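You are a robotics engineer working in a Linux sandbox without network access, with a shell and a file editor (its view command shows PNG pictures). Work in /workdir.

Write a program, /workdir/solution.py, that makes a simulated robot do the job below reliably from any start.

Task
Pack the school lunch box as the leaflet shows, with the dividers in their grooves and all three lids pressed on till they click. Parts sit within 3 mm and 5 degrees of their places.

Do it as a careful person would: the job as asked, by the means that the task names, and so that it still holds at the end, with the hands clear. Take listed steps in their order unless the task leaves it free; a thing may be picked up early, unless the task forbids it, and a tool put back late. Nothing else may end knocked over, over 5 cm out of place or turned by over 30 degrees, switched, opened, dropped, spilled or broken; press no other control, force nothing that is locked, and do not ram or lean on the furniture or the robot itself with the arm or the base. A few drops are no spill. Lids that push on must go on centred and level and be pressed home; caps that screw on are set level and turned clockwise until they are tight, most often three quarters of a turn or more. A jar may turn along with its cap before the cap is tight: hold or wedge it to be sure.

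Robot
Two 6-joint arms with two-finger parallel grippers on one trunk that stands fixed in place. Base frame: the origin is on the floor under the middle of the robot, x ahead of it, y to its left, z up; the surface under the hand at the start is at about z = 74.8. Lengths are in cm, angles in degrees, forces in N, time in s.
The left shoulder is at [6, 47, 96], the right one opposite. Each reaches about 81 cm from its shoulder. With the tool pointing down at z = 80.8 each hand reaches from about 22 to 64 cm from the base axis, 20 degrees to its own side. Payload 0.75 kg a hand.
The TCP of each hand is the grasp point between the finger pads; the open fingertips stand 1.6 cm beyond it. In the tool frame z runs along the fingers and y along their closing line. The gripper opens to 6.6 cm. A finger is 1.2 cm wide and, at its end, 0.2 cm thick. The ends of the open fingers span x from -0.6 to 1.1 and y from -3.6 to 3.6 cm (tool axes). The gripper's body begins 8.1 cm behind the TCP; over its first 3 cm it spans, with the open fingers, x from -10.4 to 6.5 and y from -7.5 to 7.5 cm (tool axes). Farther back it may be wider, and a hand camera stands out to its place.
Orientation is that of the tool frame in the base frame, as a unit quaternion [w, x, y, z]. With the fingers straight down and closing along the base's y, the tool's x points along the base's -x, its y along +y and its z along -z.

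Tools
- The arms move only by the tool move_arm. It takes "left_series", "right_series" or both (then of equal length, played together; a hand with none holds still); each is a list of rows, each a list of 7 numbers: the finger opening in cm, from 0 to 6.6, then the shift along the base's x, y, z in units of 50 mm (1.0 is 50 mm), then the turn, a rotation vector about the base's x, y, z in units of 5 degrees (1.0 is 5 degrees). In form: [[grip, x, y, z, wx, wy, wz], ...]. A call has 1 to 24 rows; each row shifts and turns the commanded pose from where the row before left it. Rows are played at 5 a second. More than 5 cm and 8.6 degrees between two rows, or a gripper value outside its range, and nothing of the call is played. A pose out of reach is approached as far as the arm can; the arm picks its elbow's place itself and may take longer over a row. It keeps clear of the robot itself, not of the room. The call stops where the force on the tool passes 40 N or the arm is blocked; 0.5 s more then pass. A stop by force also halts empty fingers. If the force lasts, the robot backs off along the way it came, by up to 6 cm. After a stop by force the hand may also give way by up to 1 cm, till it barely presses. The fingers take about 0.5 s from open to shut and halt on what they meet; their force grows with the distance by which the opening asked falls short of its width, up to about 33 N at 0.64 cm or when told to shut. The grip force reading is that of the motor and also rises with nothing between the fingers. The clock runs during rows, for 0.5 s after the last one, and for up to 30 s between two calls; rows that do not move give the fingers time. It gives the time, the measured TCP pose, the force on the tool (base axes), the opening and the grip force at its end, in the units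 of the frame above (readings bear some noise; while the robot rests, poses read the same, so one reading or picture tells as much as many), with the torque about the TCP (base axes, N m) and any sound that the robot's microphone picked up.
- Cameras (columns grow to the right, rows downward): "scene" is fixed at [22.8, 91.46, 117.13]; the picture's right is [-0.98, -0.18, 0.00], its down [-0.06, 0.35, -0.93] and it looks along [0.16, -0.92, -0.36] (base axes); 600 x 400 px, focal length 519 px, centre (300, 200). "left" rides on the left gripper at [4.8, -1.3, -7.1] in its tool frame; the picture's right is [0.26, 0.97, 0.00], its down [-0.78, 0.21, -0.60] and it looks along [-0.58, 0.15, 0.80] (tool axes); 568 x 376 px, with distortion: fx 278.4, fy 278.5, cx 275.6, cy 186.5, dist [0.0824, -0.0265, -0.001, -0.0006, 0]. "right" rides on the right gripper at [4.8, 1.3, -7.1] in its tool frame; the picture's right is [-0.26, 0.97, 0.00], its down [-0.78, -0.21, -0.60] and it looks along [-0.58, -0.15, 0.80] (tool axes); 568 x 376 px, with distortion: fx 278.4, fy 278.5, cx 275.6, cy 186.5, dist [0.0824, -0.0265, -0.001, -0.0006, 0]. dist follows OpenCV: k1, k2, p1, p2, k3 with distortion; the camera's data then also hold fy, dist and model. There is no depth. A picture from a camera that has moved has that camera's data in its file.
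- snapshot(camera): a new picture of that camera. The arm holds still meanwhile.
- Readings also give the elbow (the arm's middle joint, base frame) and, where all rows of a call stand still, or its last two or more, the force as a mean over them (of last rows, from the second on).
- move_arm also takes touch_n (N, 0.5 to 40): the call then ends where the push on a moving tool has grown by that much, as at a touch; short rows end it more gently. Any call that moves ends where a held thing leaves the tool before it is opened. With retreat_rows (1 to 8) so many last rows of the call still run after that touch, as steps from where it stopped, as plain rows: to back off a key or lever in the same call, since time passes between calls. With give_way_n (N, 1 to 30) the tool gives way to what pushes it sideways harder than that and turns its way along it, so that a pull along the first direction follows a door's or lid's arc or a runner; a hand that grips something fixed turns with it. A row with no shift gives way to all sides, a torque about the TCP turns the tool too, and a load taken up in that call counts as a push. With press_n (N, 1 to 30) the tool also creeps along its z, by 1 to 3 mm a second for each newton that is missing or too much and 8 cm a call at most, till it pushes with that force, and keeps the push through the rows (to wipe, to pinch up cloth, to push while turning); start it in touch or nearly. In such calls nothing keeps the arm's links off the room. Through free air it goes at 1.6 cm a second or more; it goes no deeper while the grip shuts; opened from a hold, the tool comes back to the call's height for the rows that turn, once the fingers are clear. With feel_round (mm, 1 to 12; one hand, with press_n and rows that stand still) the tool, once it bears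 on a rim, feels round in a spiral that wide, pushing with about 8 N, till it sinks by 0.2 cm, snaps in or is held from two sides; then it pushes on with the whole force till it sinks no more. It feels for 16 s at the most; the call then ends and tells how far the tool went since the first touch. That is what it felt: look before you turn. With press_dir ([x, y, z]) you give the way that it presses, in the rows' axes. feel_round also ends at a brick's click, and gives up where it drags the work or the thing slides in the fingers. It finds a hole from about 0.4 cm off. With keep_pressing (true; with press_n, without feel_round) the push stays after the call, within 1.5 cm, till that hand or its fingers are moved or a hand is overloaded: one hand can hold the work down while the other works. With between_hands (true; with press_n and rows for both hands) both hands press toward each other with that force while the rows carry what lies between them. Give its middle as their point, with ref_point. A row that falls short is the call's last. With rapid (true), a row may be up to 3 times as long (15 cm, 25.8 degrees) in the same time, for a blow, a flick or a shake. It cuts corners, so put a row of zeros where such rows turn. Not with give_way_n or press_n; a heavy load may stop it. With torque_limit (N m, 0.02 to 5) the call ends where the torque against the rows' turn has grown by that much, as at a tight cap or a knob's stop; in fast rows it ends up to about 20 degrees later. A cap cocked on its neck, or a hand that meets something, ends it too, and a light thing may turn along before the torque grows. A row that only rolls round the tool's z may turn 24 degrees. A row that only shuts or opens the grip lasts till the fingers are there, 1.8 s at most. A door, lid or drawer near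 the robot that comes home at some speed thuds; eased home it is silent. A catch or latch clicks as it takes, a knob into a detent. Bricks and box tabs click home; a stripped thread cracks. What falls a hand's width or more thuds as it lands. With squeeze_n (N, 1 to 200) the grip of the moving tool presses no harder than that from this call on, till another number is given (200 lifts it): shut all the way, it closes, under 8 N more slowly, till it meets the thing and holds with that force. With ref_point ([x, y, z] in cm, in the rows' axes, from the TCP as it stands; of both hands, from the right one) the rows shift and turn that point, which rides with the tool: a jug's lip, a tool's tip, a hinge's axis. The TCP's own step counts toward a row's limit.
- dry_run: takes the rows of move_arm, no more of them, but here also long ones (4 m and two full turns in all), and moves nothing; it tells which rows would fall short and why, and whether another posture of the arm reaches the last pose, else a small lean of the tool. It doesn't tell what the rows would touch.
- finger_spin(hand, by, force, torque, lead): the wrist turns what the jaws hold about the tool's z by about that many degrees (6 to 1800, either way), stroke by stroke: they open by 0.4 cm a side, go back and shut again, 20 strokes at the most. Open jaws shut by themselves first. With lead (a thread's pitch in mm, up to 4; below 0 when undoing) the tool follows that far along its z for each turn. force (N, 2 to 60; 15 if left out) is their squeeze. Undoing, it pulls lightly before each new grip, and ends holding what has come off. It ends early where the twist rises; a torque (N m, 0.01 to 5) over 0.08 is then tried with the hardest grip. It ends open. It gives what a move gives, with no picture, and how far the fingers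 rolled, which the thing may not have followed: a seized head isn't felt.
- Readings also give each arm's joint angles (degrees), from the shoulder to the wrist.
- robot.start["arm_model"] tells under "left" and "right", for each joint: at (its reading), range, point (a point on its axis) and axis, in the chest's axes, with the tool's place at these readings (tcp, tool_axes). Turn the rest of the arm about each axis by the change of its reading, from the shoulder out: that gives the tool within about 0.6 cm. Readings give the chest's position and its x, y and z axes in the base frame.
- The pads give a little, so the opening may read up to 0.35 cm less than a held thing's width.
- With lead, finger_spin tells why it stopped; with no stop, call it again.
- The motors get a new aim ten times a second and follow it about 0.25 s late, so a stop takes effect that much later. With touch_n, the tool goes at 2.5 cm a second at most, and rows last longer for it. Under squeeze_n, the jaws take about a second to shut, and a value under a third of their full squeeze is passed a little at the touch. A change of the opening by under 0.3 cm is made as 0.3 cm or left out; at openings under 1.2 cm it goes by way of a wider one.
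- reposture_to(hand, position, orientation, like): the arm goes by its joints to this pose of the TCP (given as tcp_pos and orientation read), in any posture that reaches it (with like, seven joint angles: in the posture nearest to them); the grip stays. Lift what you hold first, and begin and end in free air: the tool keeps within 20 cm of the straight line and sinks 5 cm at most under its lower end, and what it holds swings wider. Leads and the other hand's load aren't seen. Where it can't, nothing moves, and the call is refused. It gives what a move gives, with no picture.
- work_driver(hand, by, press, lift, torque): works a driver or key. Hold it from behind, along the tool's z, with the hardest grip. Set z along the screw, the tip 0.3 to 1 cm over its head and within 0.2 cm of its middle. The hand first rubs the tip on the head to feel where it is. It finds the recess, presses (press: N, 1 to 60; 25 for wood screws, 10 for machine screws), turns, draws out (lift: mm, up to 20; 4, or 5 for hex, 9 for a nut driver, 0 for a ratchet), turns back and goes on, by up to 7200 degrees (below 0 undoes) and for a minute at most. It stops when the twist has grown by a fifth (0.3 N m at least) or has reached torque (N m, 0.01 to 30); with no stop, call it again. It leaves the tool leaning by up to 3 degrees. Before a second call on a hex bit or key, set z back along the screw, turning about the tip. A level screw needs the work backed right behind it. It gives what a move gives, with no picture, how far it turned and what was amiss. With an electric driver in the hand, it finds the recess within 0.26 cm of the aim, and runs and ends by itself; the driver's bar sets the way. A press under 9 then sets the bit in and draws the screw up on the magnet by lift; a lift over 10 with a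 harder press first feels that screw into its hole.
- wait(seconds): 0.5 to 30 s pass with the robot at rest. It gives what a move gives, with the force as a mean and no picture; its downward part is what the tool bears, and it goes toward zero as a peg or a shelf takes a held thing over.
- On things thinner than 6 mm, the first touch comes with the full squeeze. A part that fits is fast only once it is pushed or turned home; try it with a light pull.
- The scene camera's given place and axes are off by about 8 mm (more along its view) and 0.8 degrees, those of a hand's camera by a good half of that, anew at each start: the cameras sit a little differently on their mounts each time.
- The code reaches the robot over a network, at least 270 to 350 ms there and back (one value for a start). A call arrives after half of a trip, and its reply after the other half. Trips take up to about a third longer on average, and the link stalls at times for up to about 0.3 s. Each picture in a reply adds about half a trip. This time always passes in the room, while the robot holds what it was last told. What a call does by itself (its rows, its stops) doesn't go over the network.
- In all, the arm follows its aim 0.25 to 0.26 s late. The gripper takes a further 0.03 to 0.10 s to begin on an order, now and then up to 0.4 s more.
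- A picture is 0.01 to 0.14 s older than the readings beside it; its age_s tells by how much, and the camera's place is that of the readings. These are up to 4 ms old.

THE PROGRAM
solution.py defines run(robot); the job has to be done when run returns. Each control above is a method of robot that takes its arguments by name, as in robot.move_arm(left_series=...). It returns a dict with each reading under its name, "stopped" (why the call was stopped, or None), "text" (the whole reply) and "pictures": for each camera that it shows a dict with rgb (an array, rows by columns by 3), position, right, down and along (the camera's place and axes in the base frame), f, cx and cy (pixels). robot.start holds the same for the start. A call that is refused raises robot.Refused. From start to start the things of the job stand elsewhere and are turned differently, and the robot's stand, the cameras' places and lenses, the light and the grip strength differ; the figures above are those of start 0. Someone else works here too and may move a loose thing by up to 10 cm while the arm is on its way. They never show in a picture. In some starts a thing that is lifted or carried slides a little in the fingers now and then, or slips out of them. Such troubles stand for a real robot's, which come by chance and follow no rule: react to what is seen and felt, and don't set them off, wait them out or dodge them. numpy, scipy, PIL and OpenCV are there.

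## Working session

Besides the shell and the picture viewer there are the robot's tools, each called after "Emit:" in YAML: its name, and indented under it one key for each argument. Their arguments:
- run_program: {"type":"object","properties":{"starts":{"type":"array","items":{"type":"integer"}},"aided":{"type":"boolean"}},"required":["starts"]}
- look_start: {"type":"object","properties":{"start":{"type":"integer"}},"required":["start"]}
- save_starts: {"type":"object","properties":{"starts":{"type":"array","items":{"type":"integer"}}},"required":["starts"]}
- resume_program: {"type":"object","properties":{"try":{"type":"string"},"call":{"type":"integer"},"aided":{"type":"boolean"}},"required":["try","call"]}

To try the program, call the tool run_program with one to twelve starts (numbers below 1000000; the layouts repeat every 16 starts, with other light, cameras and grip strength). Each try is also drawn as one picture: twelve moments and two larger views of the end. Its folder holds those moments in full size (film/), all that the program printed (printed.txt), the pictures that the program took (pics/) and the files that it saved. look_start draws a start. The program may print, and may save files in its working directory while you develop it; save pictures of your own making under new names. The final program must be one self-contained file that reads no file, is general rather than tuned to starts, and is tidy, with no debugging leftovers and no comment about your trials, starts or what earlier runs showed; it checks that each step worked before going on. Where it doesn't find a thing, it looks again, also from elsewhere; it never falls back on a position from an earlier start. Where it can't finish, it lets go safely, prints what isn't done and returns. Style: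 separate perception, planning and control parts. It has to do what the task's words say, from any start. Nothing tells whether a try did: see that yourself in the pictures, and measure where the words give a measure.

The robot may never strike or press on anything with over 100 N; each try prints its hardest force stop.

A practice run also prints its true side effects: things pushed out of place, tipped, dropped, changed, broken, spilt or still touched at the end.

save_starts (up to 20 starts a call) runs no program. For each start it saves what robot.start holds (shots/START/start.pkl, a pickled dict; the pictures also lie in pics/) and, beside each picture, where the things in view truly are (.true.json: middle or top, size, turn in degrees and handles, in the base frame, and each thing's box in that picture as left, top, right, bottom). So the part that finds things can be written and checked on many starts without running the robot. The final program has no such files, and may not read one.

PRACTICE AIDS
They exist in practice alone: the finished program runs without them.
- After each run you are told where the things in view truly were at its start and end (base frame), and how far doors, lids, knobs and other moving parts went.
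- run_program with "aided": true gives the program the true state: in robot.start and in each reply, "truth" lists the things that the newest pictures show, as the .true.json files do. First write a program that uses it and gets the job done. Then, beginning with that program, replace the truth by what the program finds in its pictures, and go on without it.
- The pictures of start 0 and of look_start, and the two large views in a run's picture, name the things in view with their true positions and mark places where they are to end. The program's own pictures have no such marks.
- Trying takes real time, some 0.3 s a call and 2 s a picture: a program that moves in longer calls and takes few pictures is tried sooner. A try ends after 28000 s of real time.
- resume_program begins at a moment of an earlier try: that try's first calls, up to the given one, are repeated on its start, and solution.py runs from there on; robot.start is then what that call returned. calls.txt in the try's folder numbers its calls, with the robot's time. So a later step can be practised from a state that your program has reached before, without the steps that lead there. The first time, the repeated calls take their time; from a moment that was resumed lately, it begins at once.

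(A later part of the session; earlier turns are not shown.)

```bash
cd /workdir && cat src/j_*.py
```

```text
# =============================================================================
# The job
# =============================================================================
class Step:
    """A step of the leaflet: a kind, and its place in the box, whose x points away from the robot."""

    def __init__(self, kind, x, y, z, yaw=0, on=BOX, closed=None):
        self.kind, self.local, self.on, self.closed = kind, flat_pose(x, y, z, yaw), on, closed
        self.thing = self.aim = self.home = None
        self.done = self.stale = False
        self.tries = self.settings = self.shifts = self.presses = self.clicks = 0


def leaflet():
    on_block, on_pot = BOX_FLOOR + FREEZER_BLOCK.height, BOX_FLOOR + POT_LID_SEAT
    return [Step(LONG_DIVIDER, 0, 3.6, BOX_FLOOR), Step(LONG_DIVIDER, 0, -3.6, BOX_FLOOR, 180),
            Step(SHORT_DIVIDER, 0, 7.125, BOX_FLOOR, 90), Step(SHORT_DIVIDER, 0, -7.125, BOX_FLOOR, 90),
            Step(FREEZER_BLOCK, 0, 0, BOX_FLOOR),
            Step(SANDWICH, 3.5, 0, on_block), Step(SANDWICH, -3.5, 0, on_block),
            Step(PURPLE_POT, 3.83, 7.13, BOX_FLOOR), Step(YELLOW_POT, -3.83, 7.13, BOX_FLOOR),
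            Step(PURPLE_LID, 3.83, 7.13, on_pot, on=PURPLE_POT, closed=CLOSED_PURPLE_POT),
            Step(YELLOW_LID, -3.83, 7.13, on_pot, on=YELLOW_POT, closed=CLOSED_YELLOW_POT),
            Step(MUFFIN, 3.83, -7.13, BOX_FLOOR), Step(SATSUMA, -3.83, -7.13, BOX_FLOOR),
            Step(BOX_LID, 0, 0, BOX_LID_SEAT, 90)]


class Job:
    """Works through the leaflet. Each move is chosen by what was last seen, so that mishaps are made good."""
    MOVES = 24  # at most, for one step
    PRESSES = [(10, 15, 20, 26), (26, 33), (42,), (50,)]

    def __init__(self, robot):
        self.steps = leaflet()
        self.scene = Scene([step.kind for step in self.steps])
        self.mover = Mover(robot, self.scene)
        self.surveyor, self.handler = Surveyor(self.mover), Handler(self.mover)
        self.station = self.tray = self.origin = self.reviewed = None
        self.shunned = []

    def work(self):
        self.persist(self.survey, "the things aren't to be found")
        for step in self.steps[:-1]:
            self.pack(step)
        self.review()
        self.pack(self.steps[-1])
        if self.jolted():
            print("The box was jolted as it was shut, so things in it may have shifted.")

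    def persist(self, move, complaint):
        """Make one move after another till one tells that all is well."""
        for _ in range(self.MOVES):
            try:
                if move():
                    return
            except Trouble as trouble:
                print(f"Going on after a mishap: {trouble}.")
        raise Hopeless(complaint)

    def survey(self):
        self.surveyor.begin()
        stands = [thing.place for thing in self.scene.known() if thing.kind in DIVIDERS + (BOX_LID,)]
        if stands:
            self.tray = min(self.scene.mats, key=lambda mat: np.linalg.norm(mat.place - np.mean(stands, 0)))
            self.scene.settle_pegs()
        return bool(stands)

    def pack(self, step):
        step.clicks = self.handler.clicks
        self.persist(lambda: self.advance(step), f"the {step.kind.name} can't be put in its place")
        if step.kind in DIVIDERS:
            self.scene.fix(step.thing, step.local)
        sideways, _, turned, _ = self.goal(step).miss(step.thing)
        step.done = step.kind in LIDS or sideways < 0.3 and turned < 5
        if step.closed:
            pot_step = self.step_of(step.on)
            pot_step.thing.kind, step.thing.sightings = step.closed, 0
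            self.check_again(pot_step)

    def check_again(self, step):
        """Look anew at a packed thing, which later work may have nudged, and put it right."""
        step.stale, step.shifts = True, 0
        self.scene.belief.doubt(step.thing, [0.15, 0.15, 0, 0, 0, 1.0 * bool(step.kind.period)])
        self.pack(step)

    def review(self):
        """Before the box is shut, check all that stands loose in it."""
        for step in self.steps:
            if step.on is BOX and step.kind not in DIVIDERS + (FREEZER_BLOCK, BOX_LID):
                self.check_again(step)
        self.reviewed = self.scene.box.pose

    def jolted(self):
        return gap(self.scene.box.pose, self.reviewed)[0] > 1.2

    def uncover(self, step):
        """Make a move toward another review: put the lid down, take it off the box, or look."""
        lid, step.tries = step.thing, 0
        if self.scene.holder(lid):
            return
        if not overlap(footprint(BOX_LID, lid.pose), footprint(BOX, self.scene.box.pose)):
            self.review()
            return
        grasp = step.home and plan_grasp(self.scene, lid, lid.pose, step.home.pose)
        if not grasp:
            raise Stuck("the box can't be uncovered")
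        self.move_to(lid, step.home.pose, grasp)

    def step_of(self, kind):
        return next(step for step in self.steps if step.kind is kind)

    def goal(self, step):
        if step.on is BOX:
            return Goal(self.scene.box, step.local)
        return Goal(self.step_of(step.on).thing, pose(Z * POT_LID_SEAT))

    def free_things(self, kind):
        taken = [step.thing for step in self.steps]
        return [thing for thing in self.scene.parts if thing.kind.upright is kind and thing not in taken]

    def advance(self, step):
        """Make the next move of a step; True once nothing is left to do."""
        if step.kind in LIDS and self.handler.clicks > step.clicks and not self.scene.holder(step.thing):
            return True
        self.free_hands(step)
        self.find_missing(step)
        if not self.settle_box(step):
            return False
        if not step.thing or step.thing.kind in LYING_DIVIDERS:
            self.choose(step)
        thing, goal, held = step.thing, self.goal(step), self.scene.holder(step.thing)
        sideways, height, turned, _ = goal.miss(thing)
        if step.stale:
            step.stale = False
            self.handler.inspect(thing)
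        elif thing.kind is BOX_LID and self.jolted():
            self.uncover(step)
        elif thing.kind in LYING_DIVIDERS:
            self.turn_up(step)
        elif thing.kind is not thing.kind.upright:
            if not self.prepare(thing, goal, None):
                self.give_way(thing)
        elif not held and thing.parent is not goal.base and sideways < 1.3 and height < 1:
            self.scene.belief.attach(thing, goal.base)
            step.stale = True
        elif held or not goal.seats(thing, 0.8 + 0.2 * max(step.settings, 1)):
            self.bring(step)
        elif thing.kind in LIDS:
            self.close(step)
        elif thing.kind not in DIVIDERS and (sideways > 0.15 + 0.015 * step.shifts or turned > 3.5) and step.shifts < 5:
            self.correct(step)
        else:
            return True
        return False

    def carrying_cost(self, step, box_pose):
        """What it costs the hand that holds a step's thing to take it to its place in a box at some pose."""
        place = box_pose @ inverse(self.scene.box.pose) @ step.aim.pose
        stops = [place] + ([place @ step.aim.entry] if step.kind in DIVIDERS else [])
        return max(posture_cost(self.scene.holder(step.thing).side, stop @ inverse(step.thing.local), 2) for stop in stops)

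    def on_its_way(self, step):
        """Whether a step's thing is held so that the hand can take it to its place."""
        return step.tries and self.scene.holder(step.thing) and self.carrying_cost(step, self.scene.box.pose) < np.inf

    def free_hands(self, step):
        """Put back what is held and isn't worth another try. A divider, which doesn't stand by itself, is kept."""
        for arm in self.mover.arms.values():
            if arm.hand.held and arm.hand.held.kind not in DIVIDERS and not self.on_its_way(step):
                self.put_back(arm)

    def find_missing(self, step):
        """Look for whatever has gone from its place. For what this step needs, doubt at last all that lies outside the box."""
        scene = self.scene
        for thing in [thing for thing in scene.things if thing.doubtful]:
            self.surveyor.look_for([thing], thing.place)
        for things in ([scene.box], [self.goal(step).base], [step.thing] if step.thing else self.free_things(step.kind)):
            loose = [part for part in scene.parts if not part.parent and part.kind not in DIVIDERS]
            for sought in (things, things + loose, things):
                if not any(thing.sightings for thing in things):
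                    self.surveyor.look_for(list(dict.fromkeys(sought)))
            if not any(thing.sightings for thing in things):
                raise Hopeless(f"the {things[0].kind.name} isn't to be seen")

    def settle_box(self, step):
        """Bring the box to where both arms reach well, or the one that holds a divider; True once it stands there."""
        scene, box = self.scene, self.scene.box
        if self.on_its_way(step):
            return True
        if len(scene.free_sides()) < 2:
            self.station = plan_station(scene, lambda poses: [min(self.carrying_cost(step, at), 100) for at in poses],
                                        self.shunned)
        elif self.station is None or gap(box.pose, self.station)[0] > 2.5:
            tasks = [(task.kind, [thing.pose for thing in [task.thing] + self.free_things(task.kind)
                                  if thing and thing.sightings], task.local) for task in self.steps if not task.done]
            self.station = plan_station(scene, functools.partial(task_costs, scene, [task for task in tasks if task[1]]),
                                        self.shunned)
        else:
            return True
        if gap(box.pose, self.station)[0] < 0.1:
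            return True
        try:
            if self.clear(lane(box, self.station)):
                self.handler.drag(self.station)
        except Stuck:
            self.shunned, self.station = self.shunned + [self.station], None
            raise
        return False

    def choose(self, step):
        """Give a step the thing of its kind that is easiest to bring. One that has toppled may lean on the other."""
        def cost(thing):
            if thing.kind is not step.kind:
                return np.inf
            grasp = plan_grasp(self.scene, thing, thing.pose, self.goal(step).pose)
            return grasp.cost if grasp else 100 + min(transfer_costs(thing.kind, thing.pose, self.goal(step).pose)[0], 100)
        step.thing = None
        things = [thing for thing in self.free_things(step.kind) if thing.sightings]
        step.thing = min(things, key=cost) if len(things) > 1 else things[0]

    def keep_free(self):
        """The areas where nothing is to be set down."""
        return [footprint(MAT, self.tray.pose), lane(self.scene.box, self.station)]

    def move_to(self, thing, spot, grasp):
        """Stand a thing upright on a spot."""
        goal = Goal(None, spot @ grasp.last_turn)
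        self.origin = Goal(None, thing.pose @ grasp.first_turn) if thing.kind is thing.kind.upright else goal
        if self.handler.take(thing, grasp):
            self.scene.recast(thing, thing.kind.upright)
            self.handler.set_down(self.mover.arms[grasp.side], goal, 2.0)

    def put_back(self, arm):
        """Set the held thing down where it was taken, or else on any free spot."""
        if not self.origin or not within_reach(arm.side, self.origin.pose @ inverse(arm.hand.held.local)):
            spot = plan_spot(self.scene, arm.hand)
            if spot is None:
                raise Stuck(f"there is no room for the {arm.hand.held.kind.name}")
            self.origin = Goal(None, spot)
        self.handler.set_down(arm, self.origin, 2.0)

    def clear(self, area, sparing=None):
        """Set aside one of the things in an area; True if there is none."""
        things = [thing for thing in in_the_way(self.scene, area) if thing is not sparing]
        plans = [(plan_rest(self.scene, thing, self.station @ self.step_of(thing.kind.upright).local, self.keep_free() + [area],
                            gone=[self.scene.box, *self.scene.packed()], no_way_on=2.5 * EXTRA_MOVE), thing)
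                 for thing in things]
        if plans:
            (_, spot, grasp), thing = min(plans, key=lambda plan: plan[0][0])
            if grasp is None:
                raise Stuck(f"the {thing.kind.name} is in the way and can't be set aside")
            self.move_to(thing, spot, grasp)
        return not plans

    def bring(self, step):
        """Take a step's thing to its place, or make a move that gets it within reach."""
        thing, goal, scene = step.thing, self.goal(step), self.scene
        if not scene.holder(thing):
            step.tries = 0
            grasp = plan_grasp(scene, thing, thing.pose, goal.pose)
            if thing.kind not in DIVIDERS and self.prepare(thing, goal, grasp):
                return
            if grasp is None:
                self.give_way(thing)
            self.origin, step.aim = Goal(thing.parent, thing.local @ grasp.first_turn), goal.turned(grasp.last_turn)
            step.home = step.home or Goal(None, thing.pose)
            if thing.kind in DIVIDERS:
                step.aim = Slot(scene.box, step.aim.local, thing.kind)
            elif thing.kind is BOX_LID:
                step.aim = Rim(scene.box, step.aim.local, grasp.side)
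            if not self.handler.take(thing, grasp):
                return
            step.tries = self.MOVES if thing.kind in DIVIDERS else 3
        arm = self.mover.arms[scene.holder(thing).side]
        step.settings, step.shifts, step.tries = step.settings + 1, 0, max(step.tries - 1, 0)
        if thing.kind in DIVIDERS:
            self.handler.slot_in(arm, step.aim)
        elif thing.kind is BOX_LID:
            self.handler.cover(arm, step.aim)
        else:
            over = 1.3 if thing.kind in LIDS else BOX.height + 0.6 - step.local[2, 3]
            self.handler.set_down(arm, step.aim, over)
        self.handler.inspect(thing)

    def give_way(self, thing):
        """A thing can't be reached, so the box is to stand elsewhere."""
        self.shunned, self.station = self.shunned + [self.scene.box.pose], None
        raise Trouble(f"the {thing.kind.name} can't be reached")

    def turn_up(self, step):
        """Get a divider that lies on its side into a hand upright, by way of the other hand; or make room for that."""
        thing, goal = step.thing, self.goal(step)
        if self.ease_lid_off(thing) or not self.clear(footprint(thing.kind, thing.pose, margin=2.0)):
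            return
        self.handler.inspect(thing)
        grasp = plan_turning(self.scene, thing, goal.pose)
        if grasp is None:
            self.give_way(thing)
        self.origin, step.tries = Goal(None, thing.pose @ grasp.first_turn), 0
        if self.handler.take(thing, grasp):
            grasp = self.handler.hand_over(self.mover.arms[grasp.side], goal.pose)
            step.aim, step.tries = Slot(goal.base, goal.local @ grasp.last_turn, thing.kind), self.MOVES
            self.origin = None

    def ease_lid_off(self, thing):
        """Shift the box lid a little if it leaves no room for a finger beside a thing; False if it stays."""
        (lid,) = self.free_things(BOX_LID)
        if not lid.sightings or not overlap(footprint(BOX_LID, lid.pose), footprint(thing.kind, thing.pose, margin=1.3)):
            return False
        across = lid.pose[:3, 1] * np.sign(lid.pose[:3, 1] @ (lid.place - thing.place))
        spot = shifted(lid.pose, 2.4 * across)
        grasp = self.scene.on_table(spot[:3, 3] + 7 * across) and plan_grasp(self.scene, lid, lid.pose, spot)
        if grasp:
            self.move_to(lid, spot, grasp)
        return bool(grasp)

    def prepare(self, thing, goal, grasp):
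        """Where a grasp is poor or there is none, make a move that allows a better one; False if none does."""
        scene, cost = self.scene, grasp.cost if grasp else np.inf
        if cost < 9:
            return False
        relayed, spot, first = plan_rest(scene, thing, goal.pose, self.keep_free())
        if relayed < NO_WAY_ON and relayed + EXTRA_MOVE + fall_cost(2.3) * (thing.kind is FREEZER_BLOCK) < cost:
            self.move_to(thing, spot, first)
            return True
        return grasp is None and self.unblock(thing, goal)

    def unblock(self, thing, goal):
        """Make a move for a thing that can't be gripped, or can't be handed on; False if there is none."""
        scene = self.scene
        loose = [part for part in scene.known() if part.kind.upright not in DIVIDERS + (BOX, BOX_LID) and not part.parent]
        if plan_grasp(scene, thing, thing.pose, thing.pose):
            relayed, spot, _ = plan_rest(scene, thing, goal.pose, self.keep_free(), loose)
            areas = [footprint(thing.kind, spot, margin=margin) for margin in (2.5, 5)] if relayed < NO_WAY_ON else []
        elif thing.kind is FREEZER_BLOCK and handling_costs(thing.kind, thing.pose)[0] > 12:
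            point, shift = plan_draw(thing)
            if self.clear(footprint(thing.kind, thing.pose, shifted(thing.pose, shift), margin=2.0), thing):
                self.handler.slide(thing, point, Goal(None, shifted(thing.pose @ pose(point), shift)), 1.5)
            return True
        elif thing.kind.upright is SANDWICH and not plan_grasp(scene, thing, thing.pose, thing.pose, loose):
            scene.recast(thing, CROSSWISE_SANDWICH if thing.kind is SANDWICH else SANDWICH)
            return thing.kind is CROSSWISE_SANDWICH
        else:
            areas = []
        areas += [footprint(thing.kind, thing.pose, margin=margin) for margin in (3, 7)]
        return not all(self.clear(area, thing) for area in areas)

    def correct(self, step):
        """Shift a thing that stands in its compartment, but not close enough to its place."""
        thing, goal = step.thing, self.goal(step).nearest(step.thing)
        step.shifts, step.tries = step.shifts + 1, 0
        if thing.kind is FREEZER_BLOCK:
            self.handler.slide(thing, Z * thing.kind.height, goal, 0.09)
            return
        grasp = plan_shift(self.scene, thing, goal.pose)
        if grasp:
            self.origin = goal.turned(grasp.last_turn)
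            self.handler.shift(thing, grasp, self.origin)

    def close(self, step):
        """Press a lid that lies on centred and level. If it won't click, set it on anew."""
        if step.presses == len(self.PRESSES):
            step.presses = 0
            self.bring(step)
            return
        step.presses += 1
        self.handler.press(step.thing, self.PRESSES[step.presses - 1])
        self.handler.inspect(step.thing)

    def stand_back(self):
        """Set down whatever is held, and take both hands away."""
        for arm in self.mover.arms.values():
            for move in [self.put_back] * bool(arm.hand.held) + [self.mover.park]:
                try:
                    move(arm)
                except (Trouble, self.mover.robot.Refused) as trouble:
                    print(f"While standing back, {trouble}.")


def run(robot):
    job = Job(robot)
    try:
        job.work()
    except (Hopeless, robot.Refused) as trouble:
        print(f"Giving up: {trouble}.")
    job.stand_back()
    left = [step.kind.name for step in job.steps if not step.done]
    print("Not done: " + ", ".join(left) + "." if left else "The lunch box is packed and closed.")
```

```bash
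cd /workdir && sed -n 312,415p src/g_*.py
```

```text
                obstacles.drop(lasts[k], grip.release)), best.cost - costs[index] - first)
            if costs[index] + first + last < best.cost:
                best = Grasp(costs[index] + first + last, side, tools[index], grip.opening,
                             turns[first_turn], turns[last_turn])
    return best if best.side else None


def plan_shift(scene, thing, goal):
    """The cheapest grasp, as high on a thing as the walls round it demand, that shifts it a little; or None."""
    grip, (tools, costs, turns) = GRIPS[thing.kind], holds(thing.kind)
    obstacles = Obstacles(scene, [thing])
    grasps = [Grasp(cost + posture_cost(side, thing.pose @ turned @ tool) + tightness, side, tool,
                    min(grip.width + play, OPEN), turned, turned)
              for side in scene.free_sides() for tool, cost in zip(tools, costs) for turned in turns
              for play, tightness in ((0.9, 0), (0.55, 2), (0.25, 6))]

    def height(grasp):
        return max(obstacles.drop(grasp.tool_on(thing), grasp.opening),
                   obstacles.drop(goal @ grasp.last_turn @ grasp.hold, min(grip.release, grasp.opening)))

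    _, index = cheapest([grasp.cost for grasp in grasps], lambda k: np.interp(
        height(grasps[k]), [0, grip.spare + 0.01], [0, 3], right=np.inf), np.inf)
    if index is None:
        return None
    grasps[index].hold = shifted(grasps[index].hold, Z * height(grasps[index]))
    return grasps[index]


def plan_drag(scene, goal):
    """The cheapest pinch on a wall by which to drag the box along its cleared lane to a goal, or None."""
    tools, costs, turns = holds(BOX)
    box, opening = scene.box, GRIPS[BOX].opening
    cleared = [box] + in_the_way(scene, lane(box, goal))
    before, after = Obstacles(scene, cleared), Obstacles(scene, cleared + scene.packed())
    grasps = [Grasp(cost + posture_cost(side, box.pose @ turned @ tool) + posture_cost(side, goal @ turned @ tool),
                    side, tool, opening, turned, turned)
              for side in scene.free_sides() for tool, cost in zip(tools, costs) for turned in turns]
    _, index = cheapest([grasp.cost for grasp in grasps], lambda k: room_cost(min(
        before.clearance(grasps[k].tool_on(box), opening),
        after.clearance(goal @ grasps[k].first_turn @ grasps[k].hold, opening))), np.inf)
    return None if index is None else grasps[index]


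def plan_touch(scene, point, without):
    """The side and pose in which shut fingers best press down on a point, or None."""
    obstacles, options = Obstacles(scene, without), []
    for side, yaw, lean in itertools.product(scene.free_sides(), range(0, 360, 15), range(0, 46, 5)):
        rotation = leaning(yaw, lean)
        options.append((side, pose(point - rotation @ (FINGERTIP + 0.5 * X * min(lean / 5, 1)), rotation), lean))
    _, index = cheapest([posture_cost(side, tool) + lean_cost(lean) for side, tool, lean in options],
                        lambda k: room_cost(obstacles.clearance(options[k][1], 0) + 0.5), np.inf)
    return None if index is None else options[index][:2]


class FloorPlan:
    """A map of how far each spot is from the edges of the table and of the mats, and from other things."""
    CELL, CORNER, SHAPE = 0.25, np.array([0.0, -90.0]), (400, 720)

    def __init__(self, scene, footprints=(), with_edges=True):
        free = np.zeros(self.SHAPE, np.uint8)
        mats = [apply(mat.pose, MAT.foot) for mat in scene.mats]
        sideways = np.vstack(mats)[:, 1]
        low, high = self.cells([(scene.near_edge, sideways.min()), (scene.far_edge, sideways.max())])
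        free[low[0]:high[0], low[1]:high[1]] = 1
        cv2.polylines(free, [self.hull(points) for points in mats], True, 0)
        free |= not with_edges
        for points in footprints:
            cv2.fillConvexPoly(free, self.hull(points), 0)
        self.room = cv2.distanceTransform(free, cv2.DIST_L2, 5) * self.CELL

    def cells(self, points):
        cells = np.round((np.asarray(points)[..., :2] - self.CORNER) / self.CELL).astype(np.int32)
        return np.clip(cells, 0, np.array(self.SHAPE, np.int32) - 1)

    def hull(self, points):
        return cv2.convexHull(np.ascontiguousarray(self.cells(points)[:, ::-1]))

    def margins(self, kind, poses):
        """The least room round a kind at each of some poses."""
        rim = kind.wire[np.unique(np.round(kind.wire[:, :2] / 0.7), axis=0, return_index=True)[1]]
        cells = self.cells(np.einsum("pij,nj->pni", poses[:, :2, :3], rim) + poses[:, None, :2, 3])
        return self.room[cells[..., 0], cells[..., 1]].min(1)


def footprint(kind, *poses, margin=0.0):
    """Points whose hull covers a thing on its way over some poses."""
    points = np.vstack([apply(at, kind.wire) for at in poses])
    points = cv2.convexHull(points[:, :2].astype(np.float32))[:, 0]
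    return (points[:, None] + ring(margin, 0, 8)[:, :2]).reshape(-1, 2)


def overlap(first, second):
    hulls = [cv2.convexHull(points.astype(np.float32)) for points in (first, second)]
    return cv2.intersectConvexConvex(*hulls)[0] > 0


def in_the_way(scene, area):
    """The things outside the box that stand in an area."""
    return [thing for thing in scene.parts if thing.sightings and not thing.parent
            and thing.kind.upright not in DIVIDERS + (BOX_LID,) and overlap(footprint(thing.kind, thing.pose), area)]


def lane(box, goal):
    """The area that the box needs on its way to a goal, with room for a finger there. What it stands next to, it may leave behind."""
```

```bash
cd /workdir && cat src/i_*.py
```

```text
# =============================================================================
# Control: looking, taking, setting down and pressing
# =============================================================================
class Trouble(Exception):
    """A step didn't work out."""


class Stuck(Trouble):
    """There is no plan for a move."""


class Hopeless(Exception):
    """The job can't be finished."""


class Mover:
    """Moves the two arms about without touching anything, and takes their pictures."""

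    def __init__(self, robot, scene):
        self.robot, self.scene = robot, scene
        self.arms = {side: Arm(robot, hand) for side, hand in scene.hands.items()}

    def check(self, arm, stopped):
        if stopped and "left the tool" in stopped and arm.hand.held:
            self.miss_load(arm)
        if stopped:
            raise Trouble(f"the {arm.side} arm was stopped ({stopped})")

    def miss_load(self, arm):
        """The held thing is gone: it will have to be looked for."""
        thing, arm.hand.held = arm.hand.held, None
        self.scene.belief.attach(thing, None)
        thing.lose()
        raise Trouble(f"the {thing.kind.name} slipped out of the fingers")

    def go(self, arm, tool, pace=1.0):
        self.check(arm, arm.go(tool, pace))

    def arrive(self, arm, tool, pace, free=True, tolerance=0.12):
        """Go to a pose, and again while the readings tell that the soft joints fell short of it."""
        for _ in range(4):
            self.check(arm, arm.go(tool, pace, free=free))
            miss = (arm.pose - tool)[:3, 3]
            if np.linalg.norm(miss[:2]) < tolerance and abs(miss[2]) < (0.2 if free else 0.4):
                return
        if free and np.linalg.norm(miss) > 0.6:
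            raise Trouble(f"the {arm.side} hand doesn't get to its aim")

    def cruising_height(self, arm, tool):
        """The TCP's height at which the hand and its load pass over everything."""
        tops = [apply(thing.pose, thing.kind.wire)[:, 2].max() for thing in self.scene.known()
                if not self.scene.holder(thing)]
        points = np.vstack([solid.corners for solid in gripper(OPEN)])
        if arm.hand.held:
            points = np.vstack([points, apply(arm.hand.held.local, arm.hand.held.kind.wire)])
        return max(tops + [TABLE + 6.2]) + 1.8 - (points @ tool[2, :3]).min()

    def rise(self, arm, height=0.0):
        height = max(height, self.cruising_height(arm, arm.pose))
        stopped = arm.pose[2, 3] < height - 0.5 and arm.go(shifted(arm.pose, Z * (height - arm.pose[2, 3])), 1.5)
        if arm.adrift and arm.pose[2, 3] > height - 3:
            arm.anchor()
        self.check(arm, stopped)

    def make_ready(self, arm):
        """Lift a hand clear and, if it is empty, open it so that its camera sees well."""
        self.rise(arm)
        if not arm.hand.held and arm.grip < OPEN:
            arm.set_grip(OPEN, squeeze_n=200)

    def travel(self, arm, tool):
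        """Go up, over and down to a pose; the other arm makes way if it has to."""
        height = max(self.cruising_height(arm, arm.pose), self.cruising_height(arm, tool))
        self.rise(arm, height)
        over = shifted(tool, Z * max(0, height - tool[2, 3]))
        idle = self.arms[other(arm.side)]
        if not self.keeps_off(arm, (self.route(arm, over) or []) + [tool]):
            self.park(idle)
        self.fly(arm, over)
        if over[2, 3] > tool[2, 3]:
            self.go(arm, tool, 1.5)

    def keeps_off(self, arm, path):
        idle = self.arms[other(arm.side)]
        return all(arms_apart(arm.side, step, idle.side, idle.pose) for step in path[::-2])

    def route(self, arm, goal):
        """A free way to a pose: the direct one, a curved one, one that draws the hand in first or a higher one; or None."""
        obstacles, home = Obstacles(self.scene), SHOULDERS[arm.side] + (32, -8 * np.sign(SHOULDERS[arm.side][1]), 0)
        for (share, lift), bulge in itertools.product([(0, 0), (0.25, 0), (0.5, 0), (0.25, 6), (0.6, 8), (1, 10)], (0, 9)):
            ends = [shifted(end, share * (home - end[:3, 3]) * [1, 1, 0] + Z * lift) for end in (arm.pose, goal)]
            middle = sweep(arm.side, *ends, bulge)
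            if middle and all(obstacles.clearance(step, OPEN) > 0.3 for step in middle[1:-1:2]):
                path = line(arm.pose, ends[0])[:-1] + middle + line(ends[1], goal)[1:]
                if np.abs(np.diff([joints_for(arm.side, step) for step in path], axis=0)).max() < 60:
                    return path
        return None

    def fly(self, arm, goal):
        path = self.route(arm, goal)
        if path is None:
            raise Trouble(f"the {arm.side} arm has no free way")
        self.check(arm, arm.follow(path, 2.5 if arm.hand.held else 3.5))

    def park(self, arm):
        home = plan_park(arm.hand)
        if gap(arm.pose, home)[0] > 2:
            self.rise(arm)
            self.fly(arm, home)

    def view(self, arm):
        picture = Picture(self.robot.snapshot(camera=arm.side)["pictures"][arm.side], arm.hand.warmth)
        arm.read_camera(picture)
        self.scene.belief.doubt(arm.hand.flex, [0.03, 0.03, 0.03, 0.06, 0.06, 0.06])
        return View(self.scene, picture, arm.hand.camera)

    def view_from(self, arm, tool):
        """The view from a pose, or None if the arm can't get there."""
        if (posture_cost(arm.side, tool, 0) > 4 or tool[2, 3] < self.cruising_height(arm, tool) + 1
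                or Obstacles(self.scene).clearance(tool, OPEN) < 1):
            return None
        self.make_ready(arm)
        if self.route(arm, tool) is None:
            return None
        self.travel(arm, tool)
        return self.view(arm)


class Surveyor:
    """Finds the things, and how the arms' readings are off."""
    ROUND_THE_BOX = [(34, 5, 10), (26, 37, 5), (26, -38, 10), (30, -13, -10), (24, 0, 25), (32, 42, 22),
                     (27, 17, -5), (30, -53, 20), (33, -23, 25), (34, 0, 25), (30, 17, 28), (38, 0, 25),
                     (37, 20, 30), (37, -20, 30), (43, 0, 22), (43, 30, 25), (43, -30, 25)]

    def __init__(self, mover):
        self.mover, self.scene = mover, mover.scene
        self.middle = None

    def begin(self):
        for arm in self.mover.arms.values():
            self.mover.park(arm)
        first = self.find_box()
        for side in (first, other(first)):
            self.calibrate(self.mover.arms[side])
        self.middle = self.scene.box.place
        table_map, views, kept = TableMap(), self.views(self.scene.parts), []
        for view, target in views:
            table_map.add(view)
            kept.append((view, target))
            if len(kept) > 5 and self.scene.settle_mats(table_map):
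                census = Census(self.scene, self.scene.parts)
                return any(census.add(*entry) for entry in itertools.chain(kept, views))
        raise Trouble("the board and the tray aren't to be seen")

    def find_box(self):
        box = self.scene.box
        box.sightings = 0
        for (x, y), swing, side in itertools.product([(46, 0), (46, 20), (46, -20), (58, 0), (34, 0)], (0, 35), SIDES):
            arm = self.mover.arms[side]
            view = self.mover.view_from(arm, viewpoint(arm.hand, np.array([x, y, TABLE]), 42, swing, 12, 150))
            if view and self.scene.search(view, box, np.array([x, y]), 35):
                return side
        raise Trouble("the box isn't to be seen")

    def calibrate(self, arm):
        """Pictures of the box from several sides tell the camera's colour cast, and where it and the fingers truly are."""
        pictures, warmths, located = [], [], False
        for distance, swing, lean in self.ROUND_THE_BOX:
            view = self.mover.view_from(arm, viewpoint(arm.hand, self.scene.box.place + Z, distance, swing, lean))
            if view:
                if self.scene.follow(view, self.scene.box):
                    warmths.append(view.warmth())
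                    arm.hand.warmth = np.median(warmths)
                pictures.append(view.picture)
                located = located or (len(pictures) > 3 and self.scene.locate_fingers(arm.hand, pictures))
            if len(warmths) > 4 and located:
                return
        if len(warmths) < 2:
            raise Trouble(f"the {arm.side} hand can't be calibrated on the box")

    def views(self, sought, near=None):
        """Frozen views of the table from one place after another, and what each is aimed at."""
        for side, tool, target in plan_views(self.scene, self.middle, near):
            view = self.mover.view_from(self.mover.arms[side], tool)
            if view:
                for thing in [thing for thing in self.scene.tracked() if thing not in sought]:
                    self.scene.track(view, thing)
                yield view.frozen(), target

    def look_for(self, things, near=None):
        """Look till the places of some things are certain, or there is nowhere else to look from."""
        census = Census(self.scene, things)
        any(census.add(*entry) for entry in self.views(things, near))


class Handler:
    """Takes things, sets them down, drags and presses them."""
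    CLOSE_BY = [(24, 0, 0), (26, 0, 12), (30, 0, 20), (36, 0, 25), (42, 0, 25)]

    def __init__(self, mover):
        self.mover, self.scene, self.arms = mover, mover.scene, mover.arms

    @property
    def clicks(self):
        return sum(arm.clicks for arm in self.arms.values())

    def look(self, arm, thing, afresh=False):
        """Track the box, a thing and its neighbours; whether the thing showed, or None if the picture can't tell."""
        view, scene = self.mover.view(arm), self.scene
        near = [part for part in scene.tracked() if np.linalg.norm(part.place - thing.place) < part.kind.radius + 11]
        seen = {part: scene.follow(view, part) for part in dict.fromkeys([scene.box, thing, *near])}
        if afresh and scene.reconsider(view, thing):
            return True
        return seen[thing]

    def inspect(self, thing):
        """Look at a thing from above with the free hands, and from more sides if that leaves doubt."""
        verdicts = []
        for arm in self.arms.values():
            self.mover.make_ready(arm)
            if arm.hand.held:
                self.mover.park(arm)
        for turned, side in itertools.product((0, 45, -45), self.scene.free_sides()):
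            arm = self.arms[side]
            tools = [viewpoint(arm.hand, thing.middle, distance, swing + turned, lean, 150)
                     for distance, swing, lean in self.CLOSE_BY]
            tool = next((tool for tool in tools if posture_cost(arm.side, tool, 0) < 3), None)
            if tool is not None:
                self.mover.travel(arm, tool)
                verdicts.append(self.look(arm, thing))
            if abs(verdicts.count(True) - verdicts.count(False)) > 1:
                break
        if verdicts.count(True) <= verdicts.count(False):
            self.lose(thing)

    def lose(self, thing):
        thing.lose()
        raise Trouble(f"the {thing.kind.name} isn't where it should be")

    def post(self, arm, points):
        """Bring the idle hand to where it can watch, unless it sees well enough already."""
        idle = self.arms[other(arm.side)]
        tool = plan_post(self.scene, idle.hand, arm.hand, points)
        if tool is None:
            self.mover.park(idle)
            return None
        distance, angle = gap(idle.pose, tool)
        if distance > 1.5 or angle > 5:
            self.mover.rise(idle)
            if not self.mover.keeps_off(idle, self.mover.route(idle, tool) or []):
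                self.mover.park(idle)
            self.mover.fly(idle, tool)
        return idle

    def close_in(self, thing, grasp):
        """Bring the open fingers round a thing, looking twice on the way; False if the grasp no longer fits."""
        arm, planned, verdicts = self.arms[grasp.side], grasp.tool_on(thing), []
        thing.grips_tried.append(planned)
        self.mover.rise(arm)
        arm.set_grip(grasp.opening, squeeze_n=200)
        self.mover.travel(arm, shifted(planned, Z * RISE))
        for height in (thing.kind.height + 1.2 - apply(grasp.hold, FINGERTIP)[2], 0):
            afresh = not verdicts and thing.kind is LONG_DIVIDER and not thing.parent
            verdicts.append(self.look(arm, thing, afresh))
            if verdicts[-1] is False or verdicts == [None, None]:
                self.lose(thing)
            tool = grasp.tool_on(thing)
            distance, angle = gap(tool, planned)
            if distance > 1.5 or angle > 10 or Obstacles(self.scene, [thing]).clearance(tool, grasp.opening) < -0.2:
                return False
            self.mover.arrive(arm, shifted(tool, thing.pose[:3, 2] * height), 1.0)
        if thing.kind in LYING_DIVIDERS:
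            self.mover.check(arm, arm.go(shifted(tool, Z * -0.35), 0.3, free=False))
        return True

    def shut(self, arm, thing, grasp):
        grip = GRIPS[thing.kind]
        arm.set_grip(0, 9 if grip.squeeze < 20 else 4, squeeze_n=grip.squeeze)
        if not max(grip.width - 0.7 - 0.6 * grip.spare, 0.08) < arm.hand.opening < grip.width + 0.45:
            arm.set_grip(grasp.opening, 4)
            self.lose(thing)
        arm.release = min(grip.release, arm.hand.opening + 1.3)

    def hold(self, arm, thing, grasp):
        """From now on a thing rides with the fingers, which have lined it up with themselves."""
        off = step_of(grasp.hold @ inverse(arm.pose) @ thing.pose @ grasp.first_turn) * [1, 0, 1, 0, 1, 0]
        askew = abs(grasp.hold[2, 1]) + 0.1 * (thing.kind in LYING_DIVIDERS)
        self.scene.belief.reset(thing, arm.hand.tool, inverse(grasp.hold) @ nudge(off),
                                [0.12, 0.05 + 1.5 * askew, 0.12, 0.6 + 40 * askew, 1.5, 0.6])
        arm.hand.held = thing

    def take(self, thing, grasp, lift=2.0):
        """Grip a thing and lift it; False if that has to be planned anew."""
        arm = self.arms[grasp.side]
        if not self.close_in(thing, grasp):
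            return False
        self.shut(arm, thing, grasp)
        if thing.kind in LIDS and thing.parent:
            self.scene.belief.doubt(thing.parent, [0.3, 0.3, 0, 0, 0, 0])
        self.hold(arm, thing, grasp)
        self.mover.go(arm, shifted(arm.pose, Z * lift), 0.7)
        self.check_hold(arm)
        if lift > 1:
            self.look(arm, thing)
        return True

    def check_hold(self, arm):
        """The opening tells whether the held thing is still there."""
        if arm.hand.opening < max(GRIPS[arm.hand.held.kind].width - 2, 0.05):
            self.mover.miss_load(arm)

    def watch(self, arm, watcher):
        self.check_hold(arm)
        for viewer in filter(None, (arm, watcher)):
            self.look(viewer, arm.hand.held)

    def hand_over(self, giver, goal):
        """Pass a divider that is held by its edges to the other hand, which takes it by its faces; gives that grasp."""
        thing, taker = giver.hand.held, self.arms[other(giver.side)]
        frame, kind = thing.way_up(), thing.kind.upright
        _, grasp, tool = plan_handover(self.scene, kind, giver.side, inverse(thing.local @ frame), goal)
        if grasp is None:
            raise Trouble(f"the {kind.name} can't be handed over")
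        self.mover.travel(giver, tool)
        self.watch(giver, None)
        self.meet(giver, taker, frame @ grasp.first_turn @ grasp.hold, grasp.opening)
        self.scene.belief.displace(thing, frame)
        thing.kind, giver.hand.held, taker.release = kind, None, GRIPS[kind].release
        self.hold(taker, thing, grasp)
        self.back_off(giver, giver.release + 0.5)
        return grasp

    def meet(self, giver, taker, hold, opening):
        """Bring a hand to a pose on the thin thing that the other one holds, looking twice on the way, and shut it."""
        thing = giver.hand.held
        self.mover.rise(taker)
        taker.set_grip(opening, squeeze_n=200)
        self.mover.fly(taker, thing.pose @ hold @ pose(Z * -STAND_OFF))
        try:
            for back in (3.5, 0):
                self.watch(giver, taker)
                self.mover.arrive(taker, thing.pose @ hold @ pose(Z * -back), 0.8)
            taker.set_grip(0, 4)
            if not 0.08 < taker.hand.opening < 0.75:
                raise Trouble(f"the {taker.side} hand missed the {thing.kind.name}")
        except Trouble:
            self.back_off(taker, opening)
            raise

    def back_off(self, arm, opening):
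        arm.set_grip(opening, 4)
        self.mover.go(arm, arm.pose @ pose(Z * -STAND_OFF))
        self.mover.park(arm)

    def servo(self, arm, goal, offset, tolerance, watcher):
        """Bring the held thing to a pose in a goal's frame, by what both cameras show."""
        thing = arm.hand.held
        lever = DEG * thing.kind.radius * (1 if thing.kind.period else 0.5)
        for attempt in range(7):
            self.watch(arm, watcher)
            miss = step_of(inverse(goal.pose @ offset) @ thing.pose)
            if max(np.abs(miss[:2]).max(), abs(miss[2]) / 3, np.abs(miss[3:]).max() * lever) < tolerance * 1.15 ** attempt:
                return
            if np.linalg.norm(miss[:2]) > 1.5:
                break
            self.mover.go(arm, goal.pose @ offset @ inverse(thing.local), 0.5)
        raise Trouble(f"the {thing.kind.name} can't be lined up with its place")

    def carry(self, arm, goal, offset):
        """Take the held thing to a pose in a goal's frame, where the other hand can watch it."""
        thing, box = arm.hand.held, self.scene.box
        for attempt in range(4):
            tool = goal.pose @ offset @ inverse(thing.local)
            if not within_reach(arm.side, tool):
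                break
            self.mover.travel(arm, shifted(tool, Z * max(self.mover.cruising_height(arm, tool) - tool[2, 3], 0)))
            sights = [apply(goal.pose @ offset, thing.kind.wire)] + [apply(box.pose, BOX.wire)] * (thing.kind is BOX_LID)
            watcher = goal.base and self.post(arm, np.vstack(sights)[::10])
            sightings = box.sightings
            self.watch(arm, watcher)
            tool = goal.pose @ offset @ inverse(thing.local)
            if goal.base and box.sightings == sightings and not attempt:
                self.inspect(box)
            elif np.linalg.norm((tool - arm.pose)[:2, 3]) < 1.5:
                self.mover.go(arm, tool)
                return watcher
        raise Trouble(f"the {thing.kind.name} can't be brought to its place")

    def let_go(self, arm, goal, fall):
        """Open the fingers a little and draw them up; the thing is then believed at its goal's height."""
        thing = arm.hand.held
        off = step_of(inverse(goal.pose) @ thing.pose) * [1, 1, 0, 0, 0, 1]
        arm.set_grip(arm.release, 5)
        arm.hand.held = None
        slack = 0.14 + 0.1 * fall
        self.scene.belief.reset(thing, goal.base, goal.local @ nudge(off), [slack, slack, 0.06, 0.7, 0.7, 1 + fall])
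        if thing.kind in LIDS and goal.base:
            self.unsettle(thing)
        self.mover.go(arm, shifted(arm.pose, Z * 3.0), 0.7)
        self.mover.rise(arm)

    def unsettle(self, lid):
        """A lid that was let go or pressed may ride on its rim, and may have pushed what it lies on."""
        tilt = 14 / lid.kind.radius
        self.scene.belief.doubt(lid, [0.1, 0.1, 0.17, tilt, tilt, 0])
        self.scene.belief.doubt(lid.parent, [0.15, 0.15, 0, 0, 0, 0])

    def set_down(self, arm, goal, over):
        """Lower the held thing from a height over its goal as far as the fingers fit, and let go."""
        thing = arm.hand.held
        watcher = self.carry(arm, goal, pose(Z * over))
        if goal.base:
            self.servo(arm, goal, pose(Z * over), 0.1 if thing.kind in LIDS else 0.15, watcher)
        fall = min(Obstacles(self.scene).drop(goal.pose @ inverse(thing.local), arm.release), over)
        if goal.base and fall + 0.6 < over and thing.kind not in LIDS:
            self.mover.go(arm, goal.pose @ pose(Z * (fall + 0.5)) @ inverse(thing.local), 0.7)
            self.servo(arm, goal, pose(Z * (fall + 0.5)), 0.1, watcher)
        self.mover.arrive(arm, goal.pose @ pose(Z * (fall + 0.05)) @ inverse(thing.local), 0.4, free=False)
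        self.let_go(arm, goal, fall)

    def shift(self, thing, grasp, goal):
        """Put right a thing that stands a little off its goal. The joints' readings are fine enough for so short a way."""
        if self.take(thing, grasp, 0.15):
            arm = self.arms[grasp.side]
            self.mover.arrive(arm, goal.pose @ pose(Z * 0.1) @ inverse(thing.local), 0.4, free=False, tolerance=0.06)
            self.let_go(arm, goal, 0)
            self.inspect(thing)

    def ease_in(self, arm, goal, steps, push):
        """Lower the held thing corner first and level it, by some steps of its goal's way; they push the box a little."""
        thing, box = arm.hand.held, self.scene.box
        watcher = self.carry(arm, goal, goal.entry)
        self.servo(arm, goal, goal.entry, 0.1, watcher)
        tools = [goal.pose @ goal.tipped(*step) @ inverse(thing.local) for step in steps]
        self.mover.go(arm, tools[0], 0.4)
        self.mover.check(arm, arm.follow([arm.pose] + tools[1:], 0.15, False))
        box.local = shifted(box.local, goal.pose[:3, :3] @ goal.outward * push)
        self.scene.belief.doubt(box, [0.2, 0.2, 0, 0, 0, 0.7])
        return watcher

    def cover(self, arm, rim):
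        """Put the lid on the box. Whether it went over the rim all round shows once it lies free."""
        self.ease_in(arm, rim, [(1.2, 0.3, 0.55), (1.2, 0.05, 0.75), (1.2, -0.25, 0.95), (0.6, -0.3, 0.95), (0, -0.3, 0.9),
                                (0, -0.15, 0.8)], -0.15)
        self.let_go(arm, rim, 0)

    def slot_in(self, arm, slot):
        """Put a divider in its grooves. If it goes in beside them, the next try aims the other way."""
        thing = arm.hand.held
        watcher = self.ease_in(arm, slot, [(0.65, -0.15, 0.7), (0.65, 0.25, 0.7), (0.33, 0.33, 0.75), (0, 0.38, 0.9),
                                           (0, 0.33, 1.6)], 0.3)
        self.scene.belief.doubt(thing, [0.05, 0, 0.05, 0, 1.0, 0])
        self.watch(arm, watcher)
        _, asides, heights = slot.ends(thing).T
        if np.ptp(heights) > 0.6 or heights.mean() > slot.RIM - 1.0 or np.abs(asides).max() > 0.42:
            slot.aside = np.clip(slot.aside - np.clip(0.4 * asides.mean(), -0.15, 0.15), -0.35, 0.35)
            raise Trouble(f"the {thing.kind.name} missed its grooves")
        self.mover.check(arm, arm.go(shifted(arm.pose, Z * (0.1 - heights.mean())), 0.5, free=False))
        self.let_go(arm, slot, 0)

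    def drag(self, goal):
        """Slide the box to a goal by one of its walls."""
        box, grasp = self.scene.box, plan_drag(self.scene, goal)
        if grasp is None:
            raise Stuck("the box can't be gripped")
        if not self.close_in(box, grasp):
            return
        arm = self.arms[grasp.side]
        self.shut(arm, box, grasp)
        on_hand = inverse(arm.pose) @ box.pose
        stopped = arm.go(goal @ inverse(on_hand), 0.8, free=False)
        reached = arm.pose @ on_hand
        self.scene.belief.reset(box, None, flat_pose(*reached[:2, 3], TABLE, yaw_of(reached)), Scene.FLAT * [1, 1, 1, 1, 1, 0.6])
        arm.set_grip(grasp.opening, 4)
        self.mover.check(arm, stopped)
        self.inspect(box)

    def touch(self, thing, point):
        """Set the shut fingers of the better arm on a point of a thing's top."""
        plan = plan_touch(self.scene, apply(thing.pose, point), [thing])
        if plan is None:
            raise Trouble(f"the {thing.kind.name} can't be reached with a fingertip")
        arm, on_thing = self.arms[plan[0]], inverse(thing.pose) @ plan[1]
        self.mover.rise(arm)
        arm.set_grip(0, squeeze_n=200)
        self.mover.travel(arm, shifted(plan[1], Z * 1.5))
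        if self.look(arm, thing) is False or gap(thing.pose @ on_thing, plan[1])[0] > 1.5:
            self.lose(thing)
        self.mover.arrive(arm, shifted(thing.pose @ on_thing, Z * 0.4), 0.5)
        self.mover.check(arm, arm.go(shifted(thing.pose @ on_thing, Z * -0.15), 0.3, free=False))
        return arm

    def withdraw(self, arm):
        self.mover.go(arm, shifted(arm.pose, Z * 2.0), 0.7)
        self.mover.make_ready(arm)

    def press(self, lid, forces):
        """Press on the middle of a lid, harder each time, till it clicks."""
        arm, clicks = self.touch(lid, Z * lid.kind.height), self.clicks
        for force in forces:
            if arm.push(force) or self.clicks > clicks:
                break
        self.unsettle(lid)
        self.withdraw(arm)

    def slide(self, thing, point, goal, tolerance):
        """Slide a flat thing along under a fingertip on a point of it, till that point is seen over a goal."""
        arm = self.touch(thing, point)
        start = apply(thing.pose, point)
        tip, way = apply(inverse(arm.pose), start), np.linalg.norm(goal.pose[:3, 3] - start)
        tool, stopped = shifted(arm.pose, Z * -(0.25 + 0.08 * way)), None
        for _ in range(6):
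            at, before = apply(thing.pose, point), arm.pose
            shift = (goal.pose[:3, 3] - at) * [1, 1, 0]
            if stopped or np.linalg.norm(shift) < tolerance or np.linalg.norm((apply(before, tip) - at)[:2]) > 1.5:
                break
            shift *= min(4 / np.linalg.norm(shift), 1)
            stopped = arm.follow(line(tool, shifted(tool, shift)), 0.6, False)
            tool, moved = shifted(tool, shift), (arm.pose - before)[:3, 3] * [1, 1, 0]
            thing.local = shifted(thing.local, moved @ (thing.parent.pose[:3, :3] if thing.parent else np.eye(3)))
            self.scene.belief.doubt(thing, Scene.FLAT * [1, 1, 0, 0, 0, 1] * min(0.3 + np.linalg.norm(shift) / 3, 2))
            self.look(arm, thing)
        self.scene.belief.doubt(thing, [0.2, 0.2, 0, 0, 0, 1])
        self.withdraw(arm)
        self.mover.check(arm, stopped)
        self.inspect(thing)
```

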